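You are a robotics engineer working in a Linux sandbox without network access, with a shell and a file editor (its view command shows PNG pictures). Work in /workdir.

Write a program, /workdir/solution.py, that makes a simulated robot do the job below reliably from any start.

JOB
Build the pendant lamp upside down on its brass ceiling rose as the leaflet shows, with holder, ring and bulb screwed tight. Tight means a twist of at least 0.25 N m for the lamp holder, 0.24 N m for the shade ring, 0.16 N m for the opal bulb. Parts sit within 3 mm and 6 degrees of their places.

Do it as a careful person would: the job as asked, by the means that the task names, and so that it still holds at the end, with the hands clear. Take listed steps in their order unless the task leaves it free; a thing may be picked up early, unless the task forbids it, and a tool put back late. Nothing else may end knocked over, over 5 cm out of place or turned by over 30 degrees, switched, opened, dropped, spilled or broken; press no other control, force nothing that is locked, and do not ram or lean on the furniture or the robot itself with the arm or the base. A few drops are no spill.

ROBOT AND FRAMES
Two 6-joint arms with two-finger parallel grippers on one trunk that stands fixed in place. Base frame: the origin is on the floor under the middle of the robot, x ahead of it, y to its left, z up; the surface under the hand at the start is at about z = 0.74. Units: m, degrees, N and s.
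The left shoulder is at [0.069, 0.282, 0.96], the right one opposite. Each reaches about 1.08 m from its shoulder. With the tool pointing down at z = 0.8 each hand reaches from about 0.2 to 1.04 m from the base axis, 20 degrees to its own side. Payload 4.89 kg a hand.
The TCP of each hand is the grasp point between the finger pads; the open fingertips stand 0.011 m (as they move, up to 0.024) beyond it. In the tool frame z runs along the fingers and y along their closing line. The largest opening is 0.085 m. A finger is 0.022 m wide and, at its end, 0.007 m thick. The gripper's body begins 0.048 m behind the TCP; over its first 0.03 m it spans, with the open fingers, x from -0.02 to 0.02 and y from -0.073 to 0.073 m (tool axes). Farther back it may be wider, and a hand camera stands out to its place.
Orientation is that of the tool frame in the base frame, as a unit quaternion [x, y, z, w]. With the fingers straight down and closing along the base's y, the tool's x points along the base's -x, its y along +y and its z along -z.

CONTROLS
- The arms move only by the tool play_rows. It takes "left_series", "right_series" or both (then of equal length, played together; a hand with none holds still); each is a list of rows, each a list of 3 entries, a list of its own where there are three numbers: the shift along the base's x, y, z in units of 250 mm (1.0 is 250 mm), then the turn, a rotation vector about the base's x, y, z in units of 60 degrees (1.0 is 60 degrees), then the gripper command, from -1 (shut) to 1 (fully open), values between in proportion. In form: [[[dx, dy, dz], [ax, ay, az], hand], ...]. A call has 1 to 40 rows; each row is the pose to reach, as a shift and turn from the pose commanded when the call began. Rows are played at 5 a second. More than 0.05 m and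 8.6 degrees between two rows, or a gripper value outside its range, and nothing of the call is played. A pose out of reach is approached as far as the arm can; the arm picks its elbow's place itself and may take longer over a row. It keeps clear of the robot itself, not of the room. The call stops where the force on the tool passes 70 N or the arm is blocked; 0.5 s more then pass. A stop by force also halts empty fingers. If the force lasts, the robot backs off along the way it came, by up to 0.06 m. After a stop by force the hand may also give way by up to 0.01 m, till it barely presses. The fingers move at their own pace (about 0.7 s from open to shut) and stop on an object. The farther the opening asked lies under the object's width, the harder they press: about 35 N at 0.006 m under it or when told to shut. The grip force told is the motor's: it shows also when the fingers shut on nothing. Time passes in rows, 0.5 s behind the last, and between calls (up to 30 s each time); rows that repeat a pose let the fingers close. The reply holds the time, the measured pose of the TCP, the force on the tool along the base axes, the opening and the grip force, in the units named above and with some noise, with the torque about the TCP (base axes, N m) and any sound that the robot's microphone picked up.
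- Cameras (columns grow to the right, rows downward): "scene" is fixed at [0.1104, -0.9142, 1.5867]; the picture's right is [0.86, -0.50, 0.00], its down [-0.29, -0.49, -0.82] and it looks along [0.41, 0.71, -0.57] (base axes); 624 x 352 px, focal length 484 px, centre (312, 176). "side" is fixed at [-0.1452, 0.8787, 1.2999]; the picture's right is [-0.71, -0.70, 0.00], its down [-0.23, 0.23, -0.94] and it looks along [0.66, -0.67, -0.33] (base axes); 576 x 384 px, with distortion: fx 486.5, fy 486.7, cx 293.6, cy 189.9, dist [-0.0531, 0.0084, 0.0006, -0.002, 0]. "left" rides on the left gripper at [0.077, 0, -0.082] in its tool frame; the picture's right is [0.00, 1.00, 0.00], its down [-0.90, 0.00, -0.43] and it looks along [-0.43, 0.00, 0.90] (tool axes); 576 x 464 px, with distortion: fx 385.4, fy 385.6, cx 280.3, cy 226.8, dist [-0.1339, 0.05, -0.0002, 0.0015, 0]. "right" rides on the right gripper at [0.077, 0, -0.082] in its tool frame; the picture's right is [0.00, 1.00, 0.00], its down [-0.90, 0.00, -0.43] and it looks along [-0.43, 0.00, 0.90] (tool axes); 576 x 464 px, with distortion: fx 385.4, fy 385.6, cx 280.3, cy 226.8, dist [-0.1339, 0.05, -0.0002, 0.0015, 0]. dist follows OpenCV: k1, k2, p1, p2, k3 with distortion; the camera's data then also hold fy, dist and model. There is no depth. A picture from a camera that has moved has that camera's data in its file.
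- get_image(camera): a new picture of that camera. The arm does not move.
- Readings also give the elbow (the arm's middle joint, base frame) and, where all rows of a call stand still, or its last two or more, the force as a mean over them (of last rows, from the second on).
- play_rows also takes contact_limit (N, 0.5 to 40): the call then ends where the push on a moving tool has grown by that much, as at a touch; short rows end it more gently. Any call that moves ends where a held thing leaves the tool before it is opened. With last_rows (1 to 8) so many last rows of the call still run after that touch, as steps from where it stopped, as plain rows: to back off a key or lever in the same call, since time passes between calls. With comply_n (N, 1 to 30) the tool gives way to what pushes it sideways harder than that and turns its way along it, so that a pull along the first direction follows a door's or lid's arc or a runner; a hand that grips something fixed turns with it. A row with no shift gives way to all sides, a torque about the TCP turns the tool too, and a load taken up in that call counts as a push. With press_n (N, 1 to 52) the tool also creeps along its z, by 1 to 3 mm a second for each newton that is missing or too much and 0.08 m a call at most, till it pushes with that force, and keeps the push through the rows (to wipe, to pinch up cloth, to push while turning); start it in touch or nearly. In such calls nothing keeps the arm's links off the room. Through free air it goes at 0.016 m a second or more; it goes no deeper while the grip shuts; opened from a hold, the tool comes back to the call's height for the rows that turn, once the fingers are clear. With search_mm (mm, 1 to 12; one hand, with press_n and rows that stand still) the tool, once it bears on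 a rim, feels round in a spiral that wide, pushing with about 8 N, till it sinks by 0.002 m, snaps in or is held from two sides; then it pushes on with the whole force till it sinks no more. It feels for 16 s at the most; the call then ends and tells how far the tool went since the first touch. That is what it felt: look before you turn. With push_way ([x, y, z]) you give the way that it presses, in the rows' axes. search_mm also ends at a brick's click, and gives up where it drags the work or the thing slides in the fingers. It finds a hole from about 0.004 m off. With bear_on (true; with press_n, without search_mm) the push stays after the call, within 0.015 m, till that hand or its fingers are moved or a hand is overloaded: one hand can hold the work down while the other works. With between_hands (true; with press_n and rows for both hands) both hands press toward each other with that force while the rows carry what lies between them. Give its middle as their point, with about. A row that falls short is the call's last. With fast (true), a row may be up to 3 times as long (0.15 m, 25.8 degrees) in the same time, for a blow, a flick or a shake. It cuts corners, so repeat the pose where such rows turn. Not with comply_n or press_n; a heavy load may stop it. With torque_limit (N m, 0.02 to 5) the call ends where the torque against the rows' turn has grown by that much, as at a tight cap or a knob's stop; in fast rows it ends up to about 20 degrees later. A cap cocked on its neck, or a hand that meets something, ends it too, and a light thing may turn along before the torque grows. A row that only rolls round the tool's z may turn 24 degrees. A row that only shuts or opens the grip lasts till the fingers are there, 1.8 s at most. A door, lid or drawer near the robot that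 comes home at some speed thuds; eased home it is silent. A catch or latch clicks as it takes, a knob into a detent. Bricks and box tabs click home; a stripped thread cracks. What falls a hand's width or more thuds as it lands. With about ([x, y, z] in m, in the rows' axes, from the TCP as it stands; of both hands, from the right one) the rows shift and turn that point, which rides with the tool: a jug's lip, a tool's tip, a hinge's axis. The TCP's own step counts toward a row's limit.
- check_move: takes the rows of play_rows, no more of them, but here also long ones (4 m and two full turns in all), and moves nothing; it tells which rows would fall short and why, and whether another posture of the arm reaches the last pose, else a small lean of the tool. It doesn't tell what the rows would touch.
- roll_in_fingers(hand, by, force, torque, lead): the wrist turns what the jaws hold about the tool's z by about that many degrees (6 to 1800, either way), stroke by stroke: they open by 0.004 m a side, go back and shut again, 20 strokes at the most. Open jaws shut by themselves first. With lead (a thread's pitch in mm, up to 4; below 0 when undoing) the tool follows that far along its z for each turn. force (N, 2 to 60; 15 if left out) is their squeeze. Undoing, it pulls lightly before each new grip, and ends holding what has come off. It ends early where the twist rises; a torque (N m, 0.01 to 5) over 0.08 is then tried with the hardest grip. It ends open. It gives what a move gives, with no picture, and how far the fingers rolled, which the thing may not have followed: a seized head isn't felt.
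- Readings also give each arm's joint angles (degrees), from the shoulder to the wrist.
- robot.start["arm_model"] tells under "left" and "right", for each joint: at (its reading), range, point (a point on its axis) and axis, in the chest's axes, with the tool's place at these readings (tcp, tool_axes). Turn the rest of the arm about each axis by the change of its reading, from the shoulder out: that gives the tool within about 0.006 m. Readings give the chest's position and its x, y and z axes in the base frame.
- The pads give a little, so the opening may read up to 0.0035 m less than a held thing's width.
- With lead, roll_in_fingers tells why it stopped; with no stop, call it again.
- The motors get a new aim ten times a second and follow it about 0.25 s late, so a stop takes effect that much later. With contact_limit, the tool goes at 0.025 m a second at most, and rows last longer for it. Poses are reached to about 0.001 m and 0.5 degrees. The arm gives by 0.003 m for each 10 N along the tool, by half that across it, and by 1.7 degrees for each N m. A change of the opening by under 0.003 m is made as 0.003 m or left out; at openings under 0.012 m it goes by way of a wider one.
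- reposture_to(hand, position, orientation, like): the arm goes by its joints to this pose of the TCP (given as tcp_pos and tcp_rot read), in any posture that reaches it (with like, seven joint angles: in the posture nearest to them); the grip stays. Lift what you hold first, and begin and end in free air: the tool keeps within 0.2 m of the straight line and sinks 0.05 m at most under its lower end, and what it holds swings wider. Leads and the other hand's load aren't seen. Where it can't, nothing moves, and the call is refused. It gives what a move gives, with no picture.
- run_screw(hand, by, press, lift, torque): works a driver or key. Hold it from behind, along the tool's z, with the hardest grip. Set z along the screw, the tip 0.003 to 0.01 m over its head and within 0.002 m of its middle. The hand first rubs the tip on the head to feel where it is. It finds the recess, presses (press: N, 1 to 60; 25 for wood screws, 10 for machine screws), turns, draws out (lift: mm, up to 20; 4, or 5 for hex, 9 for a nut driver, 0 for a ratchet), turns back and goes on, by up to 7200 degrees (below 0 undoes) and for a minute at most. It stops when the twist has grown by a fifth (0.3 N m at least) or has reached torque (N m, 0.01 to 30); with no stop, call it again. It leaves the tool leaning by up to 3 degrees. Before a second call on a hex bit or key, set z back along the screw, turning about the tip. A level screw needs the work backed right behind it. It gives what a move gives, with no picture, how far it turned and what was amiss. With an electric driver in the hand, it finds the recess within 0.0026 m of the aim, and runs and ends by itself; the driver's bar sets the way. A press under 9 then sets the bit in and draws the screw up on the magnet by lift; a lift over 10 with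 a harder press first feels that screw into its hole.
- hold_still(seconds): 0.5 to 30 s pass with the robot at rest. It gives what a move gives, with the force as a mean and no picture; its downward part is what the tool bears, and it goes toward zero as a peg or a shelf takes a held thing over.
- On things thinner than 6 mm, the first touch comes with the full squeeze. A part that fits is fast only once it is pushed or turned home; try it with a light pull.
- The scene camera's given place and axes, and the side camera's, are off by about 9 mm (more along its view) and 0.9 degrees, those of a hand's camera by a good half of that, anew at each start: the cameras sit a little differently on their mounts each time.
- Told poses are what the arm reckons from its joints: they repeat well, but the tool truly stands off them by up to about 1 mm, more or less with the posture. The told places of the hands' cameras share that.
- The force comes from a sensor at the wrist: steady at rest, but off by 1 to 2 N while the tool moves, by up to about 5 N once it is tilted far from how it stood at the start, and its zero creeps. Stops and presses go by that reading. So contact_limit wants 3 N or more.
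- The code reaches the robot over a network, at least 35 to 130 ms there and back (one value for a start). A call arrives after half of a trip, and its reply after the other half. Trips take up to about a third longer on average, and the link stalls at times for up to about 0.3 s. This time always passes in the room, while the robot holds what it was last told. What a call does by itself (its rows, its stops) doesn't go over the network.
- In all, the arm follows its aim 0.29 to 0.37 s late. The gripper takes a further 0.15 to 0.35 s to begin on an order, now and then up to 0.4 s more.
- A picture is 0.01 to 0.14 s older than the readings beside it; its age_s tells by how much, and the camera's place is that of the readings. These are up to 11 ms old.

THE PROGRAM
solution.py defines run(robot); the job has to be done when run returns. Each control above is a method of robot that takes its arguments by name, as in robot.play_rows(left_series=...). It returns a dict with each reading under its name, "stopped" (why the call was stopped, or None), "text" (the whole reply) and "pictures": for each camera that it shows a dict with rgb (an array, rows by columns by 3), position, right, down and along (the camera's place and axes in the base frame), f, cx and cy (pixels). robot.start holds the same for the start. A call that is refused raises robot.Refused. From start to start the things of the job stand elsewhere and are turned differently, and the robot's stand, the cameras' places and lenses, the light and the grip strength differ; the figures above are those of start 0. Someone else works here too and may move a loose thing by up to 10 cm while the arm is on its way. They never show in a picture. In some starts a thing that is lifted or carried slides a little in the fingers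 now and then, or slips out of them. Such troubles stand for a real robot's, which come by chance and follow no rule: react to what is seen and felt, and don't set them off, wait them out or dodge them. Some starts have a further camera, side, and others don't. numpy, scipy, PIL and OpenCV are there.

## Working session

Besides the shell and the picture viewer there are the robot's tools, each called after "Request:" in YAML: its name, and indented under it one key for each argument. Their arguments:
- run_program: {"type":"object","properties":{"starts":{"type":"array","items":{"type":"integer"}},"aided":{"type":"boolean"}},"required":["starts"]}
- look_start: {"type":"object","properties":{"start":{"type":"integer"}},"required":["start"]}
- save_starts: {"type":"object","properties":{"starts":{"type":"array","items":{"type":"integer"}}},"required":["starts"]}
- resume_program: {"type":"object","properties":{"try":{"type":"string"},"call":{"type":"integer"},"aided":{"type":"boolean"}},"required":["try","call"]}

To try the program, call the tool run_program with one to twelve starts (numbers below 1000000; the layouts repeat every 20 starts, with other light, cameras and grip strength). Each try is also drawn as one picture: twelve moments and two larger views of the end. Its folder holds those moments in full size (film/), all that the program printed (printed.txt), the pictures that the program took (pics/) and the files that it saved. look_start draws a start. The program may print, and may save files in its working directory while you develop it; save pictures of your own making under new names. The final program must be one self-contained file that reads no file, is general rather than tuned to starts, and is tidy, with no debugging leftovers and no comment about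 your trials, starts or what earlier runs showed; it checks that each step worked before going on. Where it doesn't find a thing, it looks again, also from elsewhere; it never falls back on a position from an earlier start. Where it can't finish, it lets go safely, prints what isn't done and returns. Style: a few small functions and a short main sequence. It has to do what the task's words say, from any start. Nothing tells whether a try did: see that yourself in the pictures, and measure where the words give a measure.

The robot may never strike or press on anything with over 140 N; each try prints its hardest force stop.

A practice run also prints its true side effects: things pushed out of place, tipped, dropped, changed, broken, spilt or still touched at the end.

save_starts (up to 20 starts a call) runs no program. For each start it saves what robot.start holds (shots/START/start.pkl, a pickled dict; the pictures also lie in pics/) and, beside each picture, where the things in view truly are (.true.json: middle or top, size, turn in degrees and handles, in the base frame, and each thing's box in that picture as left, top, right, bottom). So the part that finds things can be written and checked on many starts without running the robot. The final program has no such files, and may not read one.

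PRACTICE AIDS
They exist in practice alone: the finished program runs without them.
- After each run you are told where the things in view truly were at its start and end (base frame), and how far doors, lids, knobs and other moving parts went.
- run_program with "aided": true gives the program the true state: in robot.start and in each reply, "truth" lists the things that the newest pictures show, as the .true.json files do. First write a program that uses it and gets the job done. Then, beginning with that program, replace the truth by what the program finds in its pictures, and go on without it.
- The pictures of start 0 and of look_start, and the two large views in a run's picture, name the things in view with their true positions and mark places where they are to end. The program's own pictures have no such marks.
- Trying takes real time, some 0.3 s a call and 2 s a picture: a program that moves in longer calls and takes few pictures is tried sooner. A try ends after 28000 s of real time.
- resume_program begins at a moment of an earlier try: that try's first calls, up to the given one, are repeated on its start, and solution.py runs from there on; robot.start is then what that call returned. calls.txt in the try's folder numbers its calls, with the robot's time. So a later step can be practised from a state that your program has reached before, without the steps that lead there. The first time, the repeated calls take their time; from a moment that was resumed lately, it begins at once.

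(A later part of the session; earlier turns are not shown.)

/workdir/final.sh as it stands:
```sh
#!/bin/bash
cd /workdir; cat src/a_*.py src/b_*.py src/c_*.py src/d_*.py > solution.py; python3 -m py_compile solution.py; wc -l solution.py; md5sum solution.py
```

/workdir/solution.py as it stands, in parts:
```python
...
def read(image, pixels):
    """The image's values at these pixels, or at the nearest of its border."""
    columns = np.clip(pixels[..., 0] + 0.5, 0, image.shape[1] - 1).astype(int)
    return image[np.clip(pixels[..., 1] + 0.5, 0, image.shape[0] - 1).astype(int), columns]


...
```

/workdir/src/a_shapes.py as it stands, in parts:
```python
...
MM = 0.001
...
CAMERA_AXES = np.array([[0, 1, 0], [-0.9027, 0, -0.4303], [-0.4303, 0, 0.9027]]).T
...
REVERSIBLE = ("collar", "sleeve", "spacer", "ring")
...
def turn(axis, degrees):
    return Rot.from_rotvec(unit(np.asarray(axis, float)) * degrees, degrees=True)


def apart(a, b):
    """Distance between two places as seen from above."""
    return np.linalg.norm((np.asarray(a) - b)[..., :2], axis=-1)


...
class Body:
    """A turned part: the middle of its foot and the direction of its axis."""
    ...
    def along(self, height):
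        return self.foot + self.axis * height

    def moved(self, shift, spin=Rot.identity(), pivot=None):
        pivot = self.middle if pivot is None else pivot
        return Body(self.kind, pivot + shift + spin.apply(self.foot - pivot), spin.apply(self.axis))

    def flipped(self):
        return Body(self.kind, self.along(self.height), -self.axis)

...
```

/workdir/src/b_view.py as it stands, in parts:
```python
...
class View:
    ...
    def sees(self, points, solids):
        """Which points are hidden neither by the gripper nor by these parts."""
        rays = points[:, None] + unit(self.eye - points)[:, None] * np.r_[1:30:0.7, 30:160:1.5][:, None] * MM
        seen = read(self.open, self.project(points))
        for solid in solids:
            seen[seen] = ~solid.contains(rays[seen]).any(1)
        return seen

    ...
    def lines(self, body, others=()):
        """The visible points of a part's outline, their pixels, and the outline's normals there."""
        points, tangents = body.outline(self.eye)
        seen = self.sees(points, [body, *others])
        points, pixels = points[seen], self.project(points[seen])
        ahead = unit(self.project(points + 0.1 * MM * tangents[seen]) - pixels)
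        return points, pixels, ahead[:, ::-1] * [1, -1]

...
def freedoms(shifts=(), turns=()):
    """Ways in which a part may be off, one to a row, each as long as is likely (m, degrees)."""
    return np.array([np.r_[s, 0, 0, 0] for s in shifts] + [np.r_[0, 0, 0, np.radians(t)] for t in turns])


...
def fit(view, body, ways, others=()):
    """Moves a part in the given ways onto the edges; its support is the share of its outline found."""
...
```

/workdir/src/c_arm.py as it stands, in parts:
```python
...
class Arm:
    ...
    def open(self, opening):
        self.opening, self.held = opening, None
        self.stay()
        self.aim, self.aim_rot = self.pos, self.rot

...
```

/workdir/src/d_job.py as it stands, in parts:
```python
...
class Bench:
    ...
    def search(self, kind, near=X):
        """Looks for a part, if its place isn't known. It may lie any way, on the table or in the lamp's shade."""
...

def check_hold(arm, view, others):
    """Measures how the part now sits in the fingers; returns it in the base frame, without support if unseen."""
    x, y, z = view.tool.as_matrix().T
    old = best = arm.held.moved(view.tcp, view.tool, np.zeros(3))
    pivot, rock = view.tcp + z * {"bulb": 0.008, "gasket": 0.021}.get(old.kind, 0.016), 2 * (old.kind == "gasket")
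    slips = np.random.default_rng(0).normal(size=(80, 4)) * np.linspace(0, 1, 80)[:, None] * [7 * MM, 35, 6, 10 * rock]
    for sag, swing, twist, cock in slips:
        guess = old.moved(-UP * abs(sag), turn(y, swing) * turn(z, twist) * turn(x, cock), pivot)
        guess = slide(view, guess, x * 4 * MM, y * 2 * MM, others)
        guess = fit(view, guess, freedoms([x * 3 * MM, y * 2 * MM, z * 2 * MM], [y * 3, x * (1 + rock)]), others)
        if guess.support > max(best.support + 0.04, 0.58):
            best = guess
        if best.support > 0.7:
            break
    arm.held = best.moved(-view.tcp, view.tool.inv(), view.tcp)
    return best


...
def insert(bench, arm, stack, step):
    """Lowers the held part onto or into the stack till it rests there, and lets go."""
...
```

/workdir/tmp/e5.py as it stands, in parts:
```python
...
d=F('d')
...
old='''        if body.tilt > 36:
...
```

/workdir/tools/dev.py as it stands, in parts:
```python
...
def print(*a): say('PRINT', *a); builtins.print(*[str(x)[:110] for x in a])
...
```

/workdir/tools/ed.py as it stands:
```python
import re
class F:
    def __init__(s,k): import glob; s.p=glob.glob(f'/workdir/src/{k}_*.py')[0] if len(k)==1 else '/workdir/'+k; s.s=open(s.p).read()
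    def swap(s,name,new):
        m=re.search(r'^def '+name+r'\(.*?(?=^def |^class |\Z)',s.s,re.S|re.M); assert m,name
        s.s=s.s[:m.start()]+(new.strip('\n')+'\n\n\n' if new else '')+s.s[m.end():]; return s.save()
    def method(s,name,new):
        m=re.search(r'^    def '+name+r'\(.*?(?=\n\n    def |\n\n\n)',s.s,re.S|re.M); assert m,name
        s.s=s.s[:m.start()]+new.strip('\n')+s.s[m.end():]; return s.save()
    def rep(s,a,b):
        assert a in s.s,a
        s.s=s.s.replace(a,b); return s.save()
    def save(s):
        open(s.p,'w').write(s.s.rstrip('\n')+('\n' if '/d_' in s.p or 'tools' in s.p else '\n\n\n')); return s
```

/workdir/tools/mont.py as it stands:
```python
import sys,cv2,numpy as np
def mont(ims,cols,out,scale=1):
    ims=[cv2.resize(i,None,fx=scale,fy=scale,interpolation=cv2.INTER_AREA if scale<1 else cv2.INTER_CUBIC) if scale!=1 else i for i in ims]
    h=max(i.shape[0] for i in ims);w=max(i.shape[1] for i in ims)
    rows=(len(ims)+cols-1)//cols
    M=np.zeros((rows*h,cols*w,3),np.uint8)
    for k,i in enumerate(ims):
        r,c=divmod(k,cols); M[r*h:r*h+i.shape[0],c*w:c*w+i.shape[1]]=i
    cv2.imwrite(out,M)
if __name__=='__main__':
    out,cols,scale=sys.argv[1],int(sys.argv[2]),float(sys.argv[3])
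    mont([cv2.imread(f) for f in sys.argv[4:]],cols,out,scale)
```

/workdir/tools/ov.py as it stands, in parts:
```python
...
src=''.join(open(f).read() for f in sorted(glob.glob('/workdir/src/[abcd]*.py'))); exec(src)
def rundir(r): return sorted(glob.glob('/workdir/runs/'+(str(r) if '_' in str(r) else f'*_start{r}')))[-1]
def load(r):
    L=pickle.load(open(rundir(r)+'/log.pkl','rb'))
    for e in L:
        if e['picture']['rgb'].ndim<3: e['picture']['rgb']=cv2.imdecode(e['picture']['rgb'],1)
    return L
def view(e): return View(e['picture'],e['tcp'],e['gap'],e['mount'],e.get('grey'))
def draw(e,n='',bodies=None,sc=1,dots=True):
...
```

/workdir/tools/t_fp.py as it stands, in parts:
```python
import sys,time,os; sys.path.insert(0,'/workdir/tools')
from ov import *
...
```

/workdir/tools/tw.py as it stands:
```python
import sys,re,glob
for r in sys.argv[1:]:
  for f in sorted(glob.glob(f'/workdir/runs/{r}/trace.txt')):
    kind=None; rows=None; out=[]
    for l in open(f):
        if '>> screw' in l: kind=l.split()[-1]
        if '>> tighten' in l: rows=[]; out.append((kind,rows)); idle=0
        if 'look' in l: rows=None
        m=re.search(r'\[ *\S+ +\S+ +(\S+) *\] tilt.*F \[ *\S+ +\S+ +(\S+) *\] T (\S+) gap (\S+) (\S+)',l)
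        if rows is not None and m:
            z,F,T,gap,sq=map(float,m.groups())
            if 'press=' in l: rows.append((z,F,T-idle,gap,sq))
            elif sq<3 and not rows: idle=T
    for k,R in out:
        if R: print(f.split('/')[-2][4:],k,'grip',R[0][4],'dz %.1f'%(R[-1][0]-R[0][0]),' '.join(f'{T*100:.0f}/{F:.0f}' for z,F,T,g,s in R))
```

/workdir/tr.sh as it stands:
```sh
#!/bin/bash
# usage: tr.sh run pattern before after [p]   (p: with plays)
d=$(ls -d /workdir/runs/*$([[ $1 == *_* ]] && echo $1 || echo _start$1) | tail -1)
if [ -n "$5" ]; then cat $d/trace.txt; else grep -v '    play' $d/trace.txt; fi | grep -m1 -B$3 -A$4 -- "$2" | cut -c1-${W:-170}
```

```bash
cd /workdir && python3 tools/tw.py '059_*' '060_*' | awk '{printf "%s %s grip %s dz %s n=%d ... %s %s %s\n",$1,$2,$4,$6,NF-6,$(NF-2),$(NF-1),$NF}'; echo; W=130 ./tr.sh 060_start144 'measure None' 8 14; echo; W=150 ./tr.sh 060_start148 'searc=' 40 45 p | grep -v 'play [0-9]*  [lr] '
```

```text
start154 holder grip 29.2 dz 0.0 n=8 ... 37/13 36/14 39/14
start154 ring grip 28.5 dz -0.2 n=5 ... 32/10 35/11 37/11
start154 bulb grip 18.1 dz -0.1 n=4 ... 19/9 23/10 25/11
start142 holder grip 21.5 dz -2.5 n=30 ... 13/8 16/10 28/10
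start142 holder grip 21.7 dz -1.0 n=6 ... 31/10 31/12 38/12
start142 ring grip 21.8 dz -4.0 n=20 ... 29/8 31/8 36/8
start142 bulb grip 20.3 dz 0.0 n=2 ... 0.0 23/11 29/9
start143 holder grip 21.8 dz -3.1 n=8 ... 21/11 33/13 39/15
start143 ring grip 22.3 dz -2.4 n=24 ... 31/9 32/11 37/10
start143 bulb grip 20.5 dz -0.1 n=4 ... 20/9 24/11 26/11
start144 holder grip 36.3 dz -0.3 n=7 ... 30/11 33/13 41/15
start144 ring grip 36.1 dz 0.0 n=6 ... 36/11 33/11 39/13
start144 bulb grip 17.9 dz -0.1 n=2 ... -0.1 22/11 26/10
start145 holder grip 38.4 dz -0.2 n=7 ... 34/13 31/12 39/13
start145 ring grip 38.4 dz -0.3 n=5 ... 29/10 31/10 37/12
start145 bulb grip 17.6 dz -0.1 n=4 ... 17/8 22/10 26/10
start146 holder grip 28.6 dz -1.4 n=8 ... 38/13 37/12 43/14
start146 ring grip 27.8 dz -0.5 n=6 ... 30/10 36/10 37/12
start146 bulb grip 17.9 dz -0.3 n=4 ... 20/8 22/11 28/10
start147 holder grip 30.8 dz -0.2 n=7 ... 32/11 36/13 39/15
start147 ring grip 31.0 dz -2.4 n=17 ... 29/11 33/14 36/15
start147 bulb grip 18.3 dz -0.1 n=2 ... -0.1 24/7 30/9
start148 holder grip 38.9 dz -0.1 n=9 ... 36/14 37/14 44/16
start148 ring grip 38.0 dz -0.4 n=6 ... 36/11 36/11 42/13
start148 bulb grip 19.0 dz 0.0 n=2 ... 0.0 22/13 25/9
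start160 holder grip 21.0 dz -0.5 n=8 ... 33/13 33/12 38/14
start160 ring grip 20.4 dz -2.6 n=30 ... 35/8 35/10 37/12
start160 bulb grip 19.4 dz 0.0 n=3 ... 19/11 23/9 27/9

137   follow True <block [ 665.5 -209.5    0. ] s0.00>
146   plan <bulb [ 665.9 -209.6    4. ] s0.00> right cost 1.1 [0. 0. 0.] [ 0.53 -7.19]
151   look 17
151   recognise <bulb [ 666.1 -209.6    4. ] s0.85> 0.98
151 >> fit_part collar
151   site [-31. -22.   0.] <rose [800.2  96.7   0. ] s0.86> {'spacer': 279, 'collar': 151, 'ring': 136, 'sleeve': 274, 'gasket': 
161   look 18
161   follow True <rose [800.4  97.1   0. ] s0.00>
161   measure None None
165   look 19
165   follow True <rose [800.2  97.    0. ] s0.00>
165   measure None None
169   look 20
169   follow True <rose [800.2  97.    0. ] s0.00>
169   measure None None
169   site [-31. -22.   0.] <rose [800.2  97.    0. ] s0.00> {'spacer': 279, 'collar': 151, 'ring': 136, 'sleeve': 273, 'gasket': 
171 >> take_hold left
189 >> pick collar
189   plan <collar [915.3  -1.2   0. ] s0.96> right cost 4.9 [ 30. -12.   0.] [ 0.79 12.4 ]
204   look 21
204   recognise <collar [916.1  -0.6   0. ] s0.92> 0.99
215 >> insert right collar
221   look 22

984     play 578 conta=4 r [ 563.6 -211.1  799.8] tilt 0.4 F [ 0.2 -1.  -1.2] T 0.01 gap 60.4 0.1 w 7.3  
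989 >> insert right bulb
996     play 584 conta=8 r [797.2 -29.  976.4] tilt 0.8 F [-0.3 -0.9 -0.9] T 0.0 gap 45.2 17.9 w 1.4  
997   look 64
997   hold <bulb [807.4 -24.4 177.7] ax [-0.21 -0.09  0.97] s0.77> 13
997   follow True <rose [797.7 -29.8   0. ] s0.00>
1003     play 588 conta=8 r [798.6 -31.8 959.8] tilt 12.7 F [-0.3 -1.3 -0.6] T -0.03 gap 45.2 18.4 w -64.2  
1004   look 65
1004   hold <bulb [797.5 -29.6 160.4] ax [-0.01 -0.01  1.  ] s0.85> 13
1004   follow True <rose [797.3 -30.7   0. ] s0.00>
1007     play 593 conta=4 r [799.7 -32.4 944. ] tilt 12.2 F [ 0.  -0.7 -0.2] T -0.02 gap 45.2 17.7 w -64.3 stop 5 (right): the force on the tool chang
1008     play 594 conta=4 r [799.6 -32.5 944. ] tilt 12.2 F [ 0.  -0.8  0.2] T 0.0 gap 45.2 18.5 w -64.3 stop 3 (right): the force on the tool changed
1012   look 66
1012   hold <bulb [796.8 -30.6 179.7] ax [-0. -0.  1.] s0.81> 13
1012   follow True <rose [797.4 -31.    0. ] s0.00>
1015     play 600 conta=8 r [798.1 -32.8 959.4] tilt 12.7 F [ 0.  -0.9 -1.2] T -0.03 gap 45.2 18.8 w -74.7  
1016   look 67
1016   hold <bulb [796.9 -30.5 160.1] ax [-0. -0.  1.] s0.82> 13
1016   follow True <rose [797.3 -30.5   0. ] s0.00>
1020     play 605 conta=4 r [798.9 -32.5 944.2] tilt 12.7 F [ 0.4 -1.3  0.3] T -0.02 gap 45.2 18.4 w -74.8 stop 5 (right): the force on the tool chang
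1037     play 606 press=5,searc=3,push_=[0, 0, -1] r [798.8 -32.6 943.8] tilt 12.3 F [ 4.3 -4.3  4.8] T 0.0 gap 45.2 18.7 w -74.1  the right tool went
1038     play 607 conta=4 r [798.6 -32.1 943.9] tilt 12.4 F [ 0.7 -1.9  0.7] T -0.02 gap 45.2 18.5 w -74.2 stop 3 (right): the force on the tool chang
1041   look 68
1041   hold <bulb [797.6 -30.2 180.6] ax [ 0.   -0.01  1.  ] s0.81> 12
1041   follow True <rose [796.1 -30.8   0. ] s0.00>
1044     play 613 conta=8 r [797.5 -33.2 959. ] tilt 12.8 F [-0.5 -1.5 -0.9] T -0.04 gap 45.2 18.7 w -74.5  
1045   look 69
1045   hold <bulb [796.  -30.8 159.7] ax [ 0.   -0.01  1.  ] s0.82> 12
1045   follow True <rose [796.4 -30.9   0. ] s0.00>
1048     play 617 conta=4 r [798.3 -32.9 943.9] tilt 12.8 F [ 0.  -1.3  0. ] T -0.01 gap 45.2 18.2 w -74.5 stop 5 (right): the force on the tool chang
1066     play 618 press=5,searc=3,push_=[0, 0, -1] r [801.  -37.2 938.9] tilt 12.6 F [-0.4 -1.2  3.8] T -0.03 gap 45.2 18.6 w -73.3  the right tool we
1067     play 619 conta=4 r [801.  -37.2 938.9] tilt 12.5 F [-0.1 -1.1  0.2] T -0.04 gap 45.2 18.6 w -73.3 stop 2 (right): the force on the tool chang
1068 >> screw bulb
1078   look 70
1078   follow True <rose [793.3 -29.4   0. ] s0.00>
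1078   measure <bulb [794.3 -28.5 138. ] s0.96> 0.99
1078 >> take_hold right
1086     play 631 conta=4 r [793.4 -29.2 933.9] tilt 0.3 F [ 0.3 -1.6 -0.7] T 0.01 gap 59.2 0.0 w 159.5  
1097     play 635 press=5,torqu=0.1 r [793.7 -30.3 931.2] tilt 0.3 F [-1.4 -5.4  4.6] T 0.05 gap 45.6 17.4 w -160.1  
1111   look 71
```

```bash
cd /workdir && python3 tools/ov.py 060_start148 1.3 2 64 65 69 70 && W=150 ./tr.sh 060_start148 'look 64' 16 0 p
```

```text
975     play 572  r [ 563.1 -211.6  873. ] tilt 0.4 F [-0.6 -0.9 -0.9] T 0.0 gap 60.4 0.0 w 7.3  
975   look 63
975   recognise <bulb [ 563.7 -211.9    4. ] s0.88> 0.98
977     play 574  r [ 563.1 -211.5  853.4] tilt 0.4 F [ 0.3 -0.9 -0.2] T 0.0 gap 60.4 0.1 w 7.3  
978     play 575  r [ 563.6 -212.3  853.5] tilt 0.4 F [-0.1 -0.9 -0.3] T 0.01 gap 60.4 0.0 w 7.4  
979     play 576  r [ 563.6 -212.3  853.5] tilt 0.4 F [ 0.1 -1.  -0.2] T 0.01 gap 60.4 0.1 w 7.4  
980     play 577  r [ 563.  -211.7  853.4] tilt 0.4 F [ 0.1 -0.8 -0.2] T 0.01 gap 60.4 0.2 w 7.3  
984     play 578 conta=4 r [ 563.6 -211.1  799.8] tilt 0.4 F [ 0.2 -1.  -1.2] T 0.01 gap 60.4 0.1 w 7.3  
986     play 579  r [ 563.6 -211.1  800. ] tilt 0.4 F [ 0.  -1.  -0.9] T 0.01 gap 46.0 16.6 w 7.3  
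987     play 580  r [ 563.6 -211.1  800. ] tilt 0.4 F [-0.1 -0.7 -0.9] T 0.01 gap 46.0 16.5 w 7.3  
989     play 581  r [ 563.2 -211.5  860. ] tilt 0.4 F [ 0.1 -0.6 -1.4] T -0.02 gap 46.0 16.9 w 7.3  
989 >> insert right bulb
991     play 582  r [ 563.2 -211.5  982.5] tilt 0.5 F [ 0.1 -0.8 -1.8] T -0.01 gap 45.6 18.2 w 7.3  
995     play 583  r [797.2 -29.1 982.1] tilt 0.6 F [-0.5 -1.3 -1.5] T 0.0 gap 45.2 18.5 w 1.4  
996     play 584 conta=8 r [797.2 -29.  976.4] tilt 0.8 F [-0.3 -0.9 -0.9] T 0.0 gap 45.2 17.9 w 1.4  
997     play 585  r [797.1 -29.  976.2] tilt 0.8 F [ 0.  -1.2 -0.9] T 0.0 gap 45.2 18.7 w 1.4  
997   look 64
```

View /workdir/tmp/a.png

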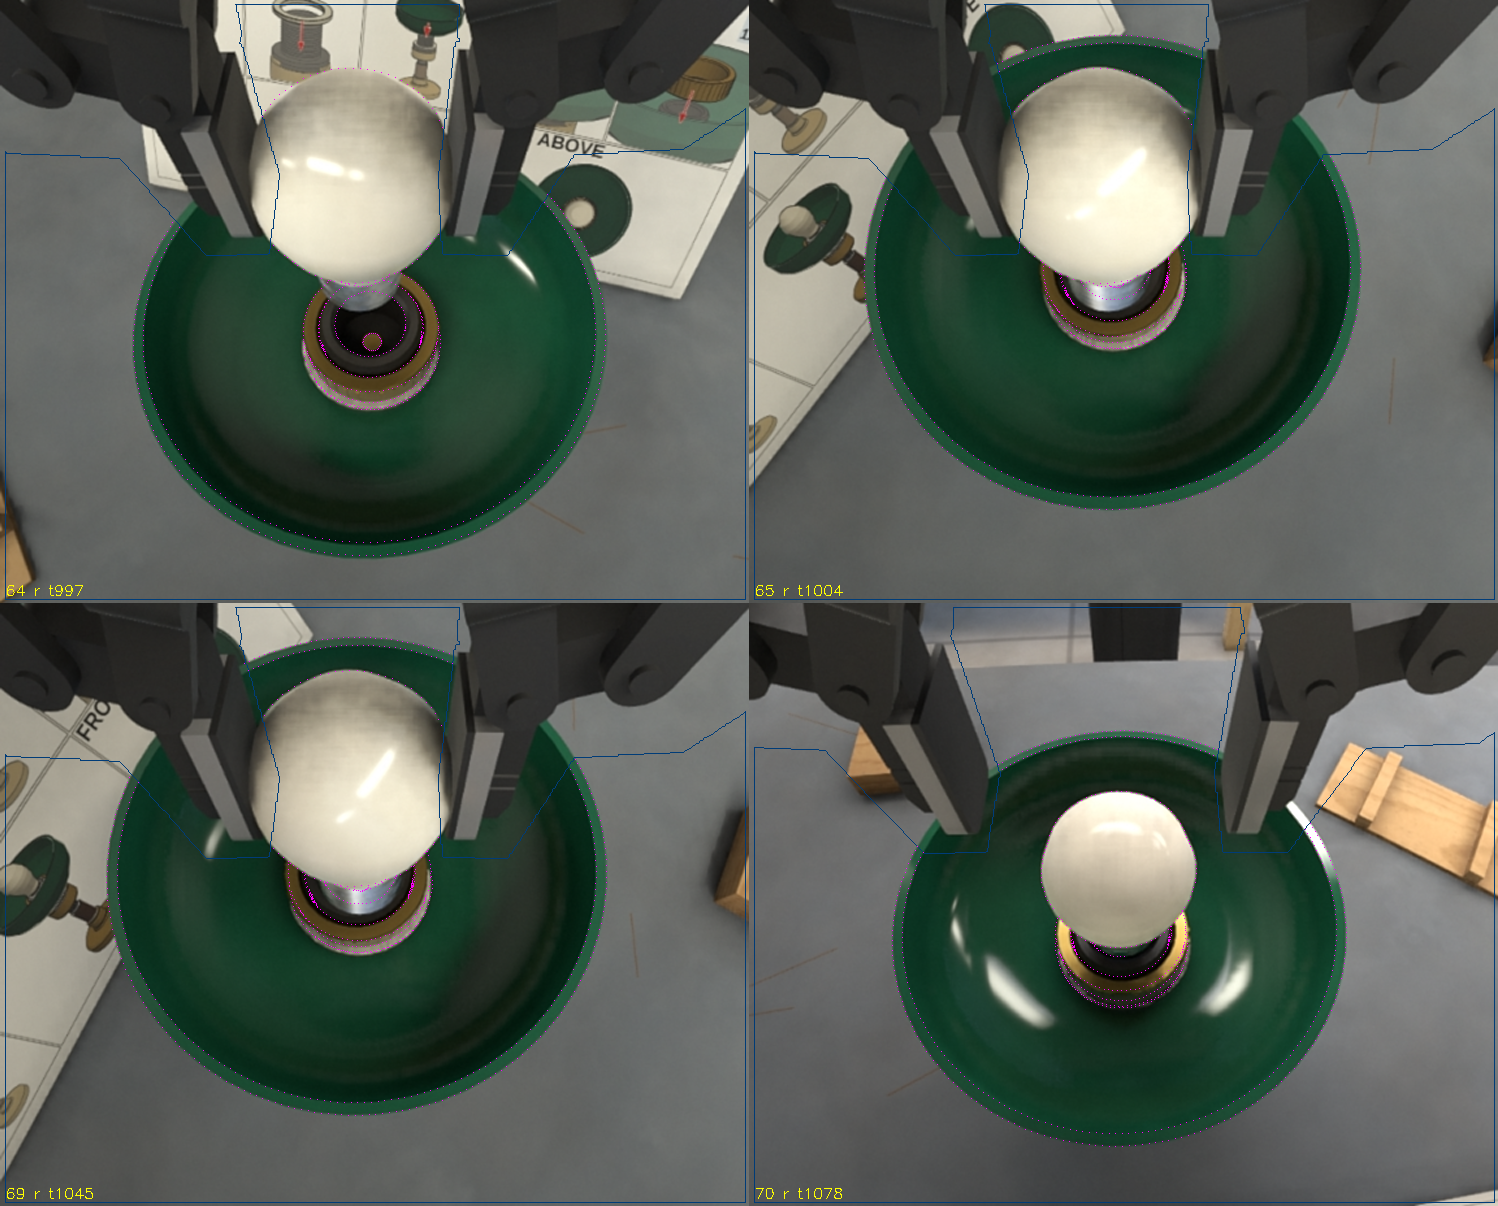

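```bash
cd /workdir && cat > tools/t_bh.py <<'E'
import sys,time,os; sys.path.insert(0,'/workdir/tools')
import ov
from ov import *
from multiprocessing import Pool
import re,types
code=re.search(r'^def check_hold.*?(?=^def )',src,re.S|re.M).group(0).replace('best.support > 0.7:','best.support > 0.99:').replace('def check_hold','def check_all')
exec(code,ov.__dict__); check_all=ov.check_all
def one(r):
    L=load(r); out=[]
    for i,e in enumerate(L):
        B=e['bodies']
        if len(B)>1 and B[0][0]=='bulb' and 0.04<e['gap']<0.05:
            v=view(e); b=Body(*B[0][:3]); others=[Body(*x[:3]) for x in B[1:]]
            arm=types.SimpleNamespace(held=b.moved(-v.tcp,v.tool.inv(),v.tcp)); t0=180-arm.held.tilt
            t=time.process_time(); n=check_all(arm,v,others)
            out.append((r,i,others[0].kind,round(B[0][3],2),round(n.support,2),round(t0),round(180-arm.held.tilt),round(apart(n.foot,b.foot)*1000,1),round(time.process_time()-t,1)))
    return out
runs=[os.path.basename(d) for p in sys.argv[1:] for d in sorted(glob.glob('/workdir/runs/'+p)) if os.path.exists(d+'/log.pkl')]
A=sum(Pool(2).map(one,runs,1),[])
print(len(A),'time',np.mean([a[-1] for a in A]),'support quantiles of unchanged',np.percentile([a[4] for a in A if a[7]<1],[0,10,50,90]))
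for a in A:
    if a[7]>=1: print(*a)
E
time python3 tools/t_bh.py '060_*' '059_*' '045_*' '044_*'
```

```text
95 time 2.832631578947369 support quantiles of unchanged [0.68000001 0.74000001 0.81       0.86600001]
real	2m40.754s
user	4m45.355s
sys	0m1.793s
```

```bash
cd /workdir && cat > tools/t_bh2.py <<'E'
import sys,time,os; sys.path.insert(0,'/workdir/tools')
from ov import *
L=load('060_start148'); ims=[]
for i in (64,65,66):
    e=L[i];B=e['bodies'];v=view(e); b=Body(*B[0][:3]); others=[Body(*x[:3]) for x in B[1:]]
    x,y,z=v.tool.as_matrix().T; res=[]
    for sw in range(-12,13,2):
        g=b.moved(0,turn(y,sw),b.along(.0515))
        g=fit(v,g,freedoms([x*3*MM,y*2*MM,z*2*MM],[y*3,x]),others)
        res.append(g); print(i,sw,round(g.support,2),round(np.degrees(np.arccos(-g.axis@z)),1),(v.tool.inv().apply(g.foot-v.tcp)*1000).round(1),(v.tool.inv().apply(g.along(.0515)-v.tcp)*1000).round(1))
    for g in (b,max(res,key=lambda g:g.support)):
        im=draw(e,i,[g],sc=3); ims.append(im[100:780,520:1100])
mont(ims[::2]+ims[1::2],3,'/workdir/tmp/a.png')
E
python3 tools/t_bh2.py
```

```text
64 -12 0.69 27.4 [-23.    0.3  54.4] [0.7 0.1 8.6]
64 -10 0.57 25.0 [-20.9   0.   55.2] [ 0.8 -0.3  8.5]
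64 -8 0.62 21.2 [-17.6   0.2  56.5] [ 1.  -0.5  8.5]
64 -6 0.72 14.3 [-12.    0.6  58.3] [ 0.7 -0.1  8.4]
64 -4 0.7 13.9 [-11.6   0.8  58.4] [ 0.7 -0.   8.4]
64 -2 0.75 12.8 [-10.8   0.4  58.6] [ 0.6 -0.   8.4]
64 0 0.79 12.4 [-10.5   0.9  58.8] [ 0.5 -0.1  8.5]
64 2 0.69 12.0 [-10.1   1.   58.8] [ 0.6 -0.   8.5]
64 4 0.67 8.7 [-7.6  0.2 59.5] [0.2 0.  8.6]
64 6 0.66 4.5 [-4.1 -0.2 59.8] [-0.   0.2  8.5]
64 8 0.71 1.7 [-1.8  0.6 60.3] [-0.3  0.1  8.8]
64 10 0.74 1.6 [-1.6  0.8 60.3] [-0.3  0.2  8.8]
64 12 0.77 1.7 [-1.6  0.8 60.3] [-0.3  0.2  8.8]
65 -12 0.65 25.5 [-21.4   0.6  54.9] [ 0.8 -0.2  8.4]
65 -10 0.59 22.9 [-19.1   0.6  55.8] [ 0.9 -0.5  8.4]
65 -8 0.67 21.2 [-17.6   0.7  56.4] [ 0.9 -0.4  8.4]
65 -6 0.77 14.3 [-11.8   1.2  58.2] [ 0.9 -0.1  8.3]
65 -4 0.85 12.6 [-10.4   1.2  58.5] [ 0.7 -0.1  8.3]
65 -2 0.84 12.6 [-10.4   1.2  58.5] [ 0.8 -0.1  8.2]
65 0 0.84 12.5 [-10.4   1.2  58.5] [ 0.7 -0.1  8.3]
65 2 0.8 10.7 [-8.9  1.2 59. ] [ 0.6 -0.1  8.4]
65 4 0.77 8.8 [-7.5  0.5 59.3] [ 0.4 -0.   8.4]
65 6 0.55 5.6 [-4.9  1.  59.7] [ 0.1 -0.   8.4]
65 8 0.76 1.8 [-1.5  0.9 60. ] [-0.2  0.   8.5]
65 10 0.77 1.7 [-1.5  0.9 60. ] [-0.2  0.   8.5]
65 12 0.77 1.7 [-1.5  0.9 59.9] [-0.2  0.   8.5]
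66 -12 0.58 24.9 [-20.7   0.8  55.1] [ 1.  -0.4  8.3]
66 -10 0.62 22.4 [-18.5   0.8  55.9] [ 1.1 -0.5  8.3]
66 -8 0.54 21.2 [-17.7   0.8  56.4] [ 0.9 -0.4  8.4]
66 -6 0.63 14.1 [-11.6   1.3  58.2] [ 0.9 -0.1  8.2]
66 -4 0.82 12.6 [-10.4   1.2  58.5] [ 0.8 -0.1  8.3]
66 -2 0.83 12.6 [-10.4   1.2  58.5] [ 0.8 -0.   8.2]
66 0 0.77 12.5 [-10.3   1.3  58.5] [ 0.8 -0.   8.2]
66 2 0.76 12.4 [-10.2   1.5  58.5] [ 0.8 -0.   8.2]
66 4 0.74 8.2 [-7.   1.  59.4] [ 0.3 -0.   8.5]
66 6 0.6 6.2 [-5.3  1.5 59.6] [0.1 0.  8.5]
66 8 0.77 1.9 [-1.6  1.  60. ] [-0.2  0.   8.6]
66 10 0.79 1.8 [-1.6  1.  60. ] [-0.2  0.1  8.6]
66 12 0.68 1.1 [ 0.4  0.7 59.2] [ 1.  -0.   7.7]
```

View /workdir/tmp/a.png

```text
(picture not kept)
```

```bash
cd /workdir && cp -r src old/src13 && cat > tools/t_hold.py <<'E'
import sys,time,os; sys.path.insert(0,'/workdir/tools')
import ov
from ov import *
from multiprocessing import Pool
import re,types
def cases(r):
    L=load(r); n=None; prior=None; stage=0
    for l in open(rundir(r)+'/trace.txt'):
        w=l.split()
        if len(w)>2 and w[1]=='look': n=int(w[2])
        elif '  recognise <' in l: rec=n; stage=1
        elif stage==1 and '    play' in l:
            m=re.search(r'\[ *(\S+) +(\S+) +([\d.]+) *\] tilt.* gap (\S+) (\S+)',l)
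            if float(m[5])>8:
                pos=np.array([float(m[i]) for i in (1,2,3)])*MM; e=L[rec]; p=e['picture']
                tool=Rot.from_matrix(np.c_[p['right'],p['down'],p['along']]@CAMERA_AXES.T)
                prior=Body(*e['bodies'][0][:3]).moved(-pos,tool.inv(),pos); stage=2
                if prior.kind in REVERSIBLE and prior.axis[2]>0: prior=prior.flipped()
        elif stage==2 and '  hold <' in l:
            stage=0; yield n,L[n],prior
def one(r):
    out=[]
    for i,e,prior in cases(r):
        B=e['bodies']
        if KINDS and B[0][0] not in KINDS: continue
        v=view(e); b=Body(*B[0][:3]); others=[Body(*x[:3]) for x in B[1:]]
        arm=types.SimpleNamespace(held=prior); t0=180-b.moved(-v.tcp,v.tool.inv(),v.tcp).tilt
        t=time.process_time(); n=check_hold(arm,v,others)
        out.append((r[4:],i,b.kind,others[0].kind,'s',round(float(B[0][3]),2),round(float(n.support),2),'tilt',round(180-prior.tilt),round(t0),round(180-arm.held.tilt),'moved',round(np.linalg.norm(arm.held.foot-prior.foot)*1000,1),'n',len(v.lines(b,others)[0]),len(v.lines(n,others)[0]),'diff',round(np.linalg.norm(n.foot-b.foot)*1000,1),round(time.process_time()-t,1)))
    return out
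KINDS=os.environ.get('K','').split()
if __name__=='__main__':
    runs=[os.path.basename(d) for p in sys.argv[1:] for d in sorted(glob.glob('/workdir/runs/'+p)) if os.path.exists(d+'/log.pkl')]
    A=sum(Pool(2).map(one,runs,1),[])
    print(len(A),'time',np.mean([a[-1] for a in A]))
    for a in A:
        if a[-2]>=1.2 or (KINDS and (a[12]>2.5 or a[6]<.72)): print(*a)
E
time K=bulb python3 tools/t_hold.py '060_*' '059_*' '045_*' '044_*' '03[345]_*' '027_*'
```

```text
93 time 0.16774193548387095
start148 64 bulb rose s 0.77 0.75 tilt 0 13 13 moved 11.3 n 78 78 diff 0.1 1.2
start127 82 bulb rose s 0.84 0.82 tilt 7 7 7 moved 12.8 n 137 137 diff 0.1 1.0
start128 16 bulb block s 0.81 0.82 tilt 48 46 46 moved 6.8 n 134 135 diff 0.0 0.4
start130 63 bulb rose s 0.74 0.74 tilt 1 6 6 moved 4.6 n 134 133 diff 0.1 0.3
start118 110 bulb block s 0.77 0.74 tilt 54 54 54 moved 3.8 n 127 127 diff 0.3 0.1
start119 64 bulb rose s 0.68 0.68 tilt 0 0 0 moved 1.3 n 129 131 diff 0.1 3.6
start61 22 bulb block s 0.86 0.85 tilt 47 47 47 moved 3.5 n 129 129 diff 0.1 0.0
start62 22 bulb block s 0.67 0.68 tilt 47 24 23 moved 25.7 n 151 150 diff 0.0 2.3
start62 123 bulb rose s 0.84 0.82 tilt 0 1 1 moved 5.3 n 133 132 diff 0.1 2.2
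real	0m29.450s
user	0m46.955s
sys	0m4.180s
```

```bash
cd /workdir && python3 - <<'E'
import sys; sys.path.insert(0,'/workdir/tools')
from ed import F
F('d').rep('''    for sag, swing, twist, cock in slips:
''','''    for sag, swing, twist, cock in np.r_[np.outer([0, 3, 6, 9], [MM, 0, 0, 0]), slips[1:]]:
''').rep('''        if guess.support > max(best.support + 0.04, 0.58):
''','''        if old.kind == "bulb" and not view.sees(np.array([guess.foot + x * 0.0135]), [guess])[0]:
            guess.support *= 0.8  # with its cap hidden, the round glass fits at any slant
        if guess.support > max(best.support + 0.04, 0.58):
''')
E
time K=bulb python3 tools/t_hold.py '060_*' '059_*' '045_*' '044_*' '03[345]_*' '027_*'; time python3 tools/t_hold.py '060_*' '059_*' '045_*' '044_*' '03[345]_*' '027_*'
```

```text
93 time 0.05806451612903226
start148 64 bulb rose s 0.77 0.77 tilt 0 13 2 moved 4.8 n 78 133 diff 9.2 0.1
start127 82 bulb rose s 0.84 0.82 tilt 7 7 7 moved 12.8 n 137 137 diff 0.1 0.6
start128 16 bulb block s 0.81 0.82 tilt 48 46 46 moved 6.8 n 134 135 diff 0.0 0.3
start130 63 bulb rose s 0.74 0.74 tilt 1 6 6 moved 4.6 n 134 133 diff 0.1 0.2
start118 110 bulb block s 0.77 0.74 tilt 54 54 54 moved 3.8 n 127 127 diff 0.3 0.1
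start119 64 bulb rose s 0.68 0.68 tilt 0 0 0 moved 1.3 n 129 131 diff 0.1 2.1
start61 22 bulb block s 0.86 0.85 tilt 47 47 47 moved 3.5 n 129 129 diff 0.1 0.0
start62 22 bulb block s 0.67 0.68 tilt 47 24 23 moved 25.7 n 151 150 diff 0.0 1.2
start62 123 bulb rose s 0.84 0.83 tilt 0 1 1 moved 5.4 n 133 132 diff 0.1 0.1
real	0m15.480s
user	0m27.791s
sys	0m2.318s
multiprocessing.pool.RemoteTraceback: 
"""
Traceback (most recent call last):
  File "/workdir/tools/t_hold.py", line 29, in one
    out.append((r[4:],i,b.kind,others[0].kind,'s',round(float(B[0][3]),2),round(float(n.support),2),'tilt',round(180-prior.tilt),round(t0),round(180-arm.held.tilt),'moved',round(np.linalg.norm(arm.held.foot-prior.foot)*1000,1),'n',len(v.lines(b,others)[0]),len(v.lines(n,others)[0]),'diff',round(np.linalg.norm(n.foot-b.foot)*1000,1),round(time.process_time()-t,1)))
                               ~~~~~~^^^
IndexError: list index out of range
"""

The above exception was the direct cause of the following exception:

Traceback (most recent call last):
  File "/workdir/tools/t_hold.py", line 34, in <module>
    A=sum(Pool(2).map(one,runs,1),[])
          ~~~~~~~~~~~^^^^^^^^^^^^
IndexError: list index out of range

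real	0m33.041s
user	1m2.028s
sys	0m1.004s
```

```bash
cd /workdir && sed -i "s/others\[0\].kind,'s'/others and others[0].kind,'s'/" tools/t_hold.py && time python3 tools/t_hold.py '060_*' '059_*' '045_*' '044_*' '03[345]_*' '027_*'
```

```text
540 time 0.057777777777777775
start148 64 bulb rose s 0.77 0.77 tilt 0 13 2 moved 4.8 n 78 133 diff 9.2 0.1
start121 44 shade rose s 0.74 0.83 tilt 0 1 1 moved 1.6 n 267 268 diff 1.4 0.1
start118 76 gasket [] s 0.0 0.59 tilt 26 26 22 moved 6.6 n 153 182 diff 6.9 1.0
real	0m33.575s
user	1m3.330s
sys	0m1.066s
```

```bash
cd /workdir && ./final.sh && cp -r src old/src14 && awk 'length>120{print FILENAME": "FNR": "length}' solution.py; grep -n -i -E 'truth|pickle|open\(.*["'"'"']|start [0-9]|debug|TODO' solution.py; python3 - <<'E'
import ast,re
s=open('/workdir/solution.py').read(); t=ast.parse(s)
names=[n.name for n in ast.walk(t) if isinstance(n,(ast.FunctionDef,ast.ClassDef))]+[x.id for n in t.body if isinstance(n,ast.Assign) for y in n.targets for x in ast.walk(y) if isinstance(x,ast.Name)]+[a.asname or a.name for n in t.body if isinstance(n,(ast.Import,ast.ImportFrom)) for a in n.names]
print('unused',[n for n in names if len(re.findall(r'\b'+n+r'\b',s))<2])
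print('longest',sorted(((n.end_lineno-n.lineno+1,n.name) for n in ast.walk(t) if isinstance(n,ast.FunctionDef)),reverse=True)[:5])
E
grep -n -A22 '^def check_hold' solution.py
```

```text
1275 solution.py
8720e14550bf97340c17aa36e14e1f98  solution.py
1269:    bench, todo = Bench(robot), list(STEPS)
1272:        while todo and persist(bench, fit_part, todo[0]):
1273:            todo.pop(0)
1275:    print("Not fitted: " + ", ".join(step.kind for step in todo) + "." if todo else "The lamp is built.")
unused []
longest [(27, 'outline'), (25, 'fit_part'), (24, 'line_up'), (24, 'get_bearings'), (22, 'approach')]
950:def check_hold(arm, view, others):
951-    """Measures how the part now sits in the fingers; returns it in the base frame, without support if unseen."""
952-    x, y, z = view.tool.as_matrix().T
953-    old = best = arm.held.moved(view.tcp, view.tool, np.zeros(3))
954-    pivot, rock = view.tcp + z * {"bulb": 0.008, "gasket": 0.021}.get(old.kind, 0.016), 2 * (old.kind == "gasket")
955-    slips = np.random.default_rng(0).normal(size=(80, 4)) * np.linspace(0, 1, 80)[:, None] * [7 * MM, 35, 6, 10 * rock]
956-    for sag, swing, twist, cock in np.r_[np.outer([0, 3, 6, 9], [MM, 0, 0, 0]), slips[1:]]:
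957-        guess = old.moved(-UP * abs(sag), turn(y, swing) * turn(z, twist) * turn(x, cock), pivot)
958-        guess = slide(view, guess, x * 4 * MM, y * 2 * MM, others)
959-        guess = fit(view, guess, freedoms([x * 3 * MM, y * 2 * MM, z * 2 * MM], [y * 3, x * (1 + rock)]), others)
960-        if old.kind == "bulb" and not view.sees(np.array([guess.foot + x * 0.0135]), [guess])[0]:
961-            guess.support *= 0.8  # with its cap hidden, the round glass fits at any slant
962-        if guess.support > max(best.support + 0.04, 0.58):
963-            best = guess
964-        if best.support > 0.7:
965-            break
966-    arm.held = best.moved(-view.tcp, view.tool.inv(), view.tcp)
967-    return best
968-
969-
970-def follow(view, stack, others=()):
971-    """Shifts a stack of parts to where the picture shows it; tells whether it does."""
972-    guide = next((i for i, body in enumerate(stack) if body.kind == "holder"), 0)
```

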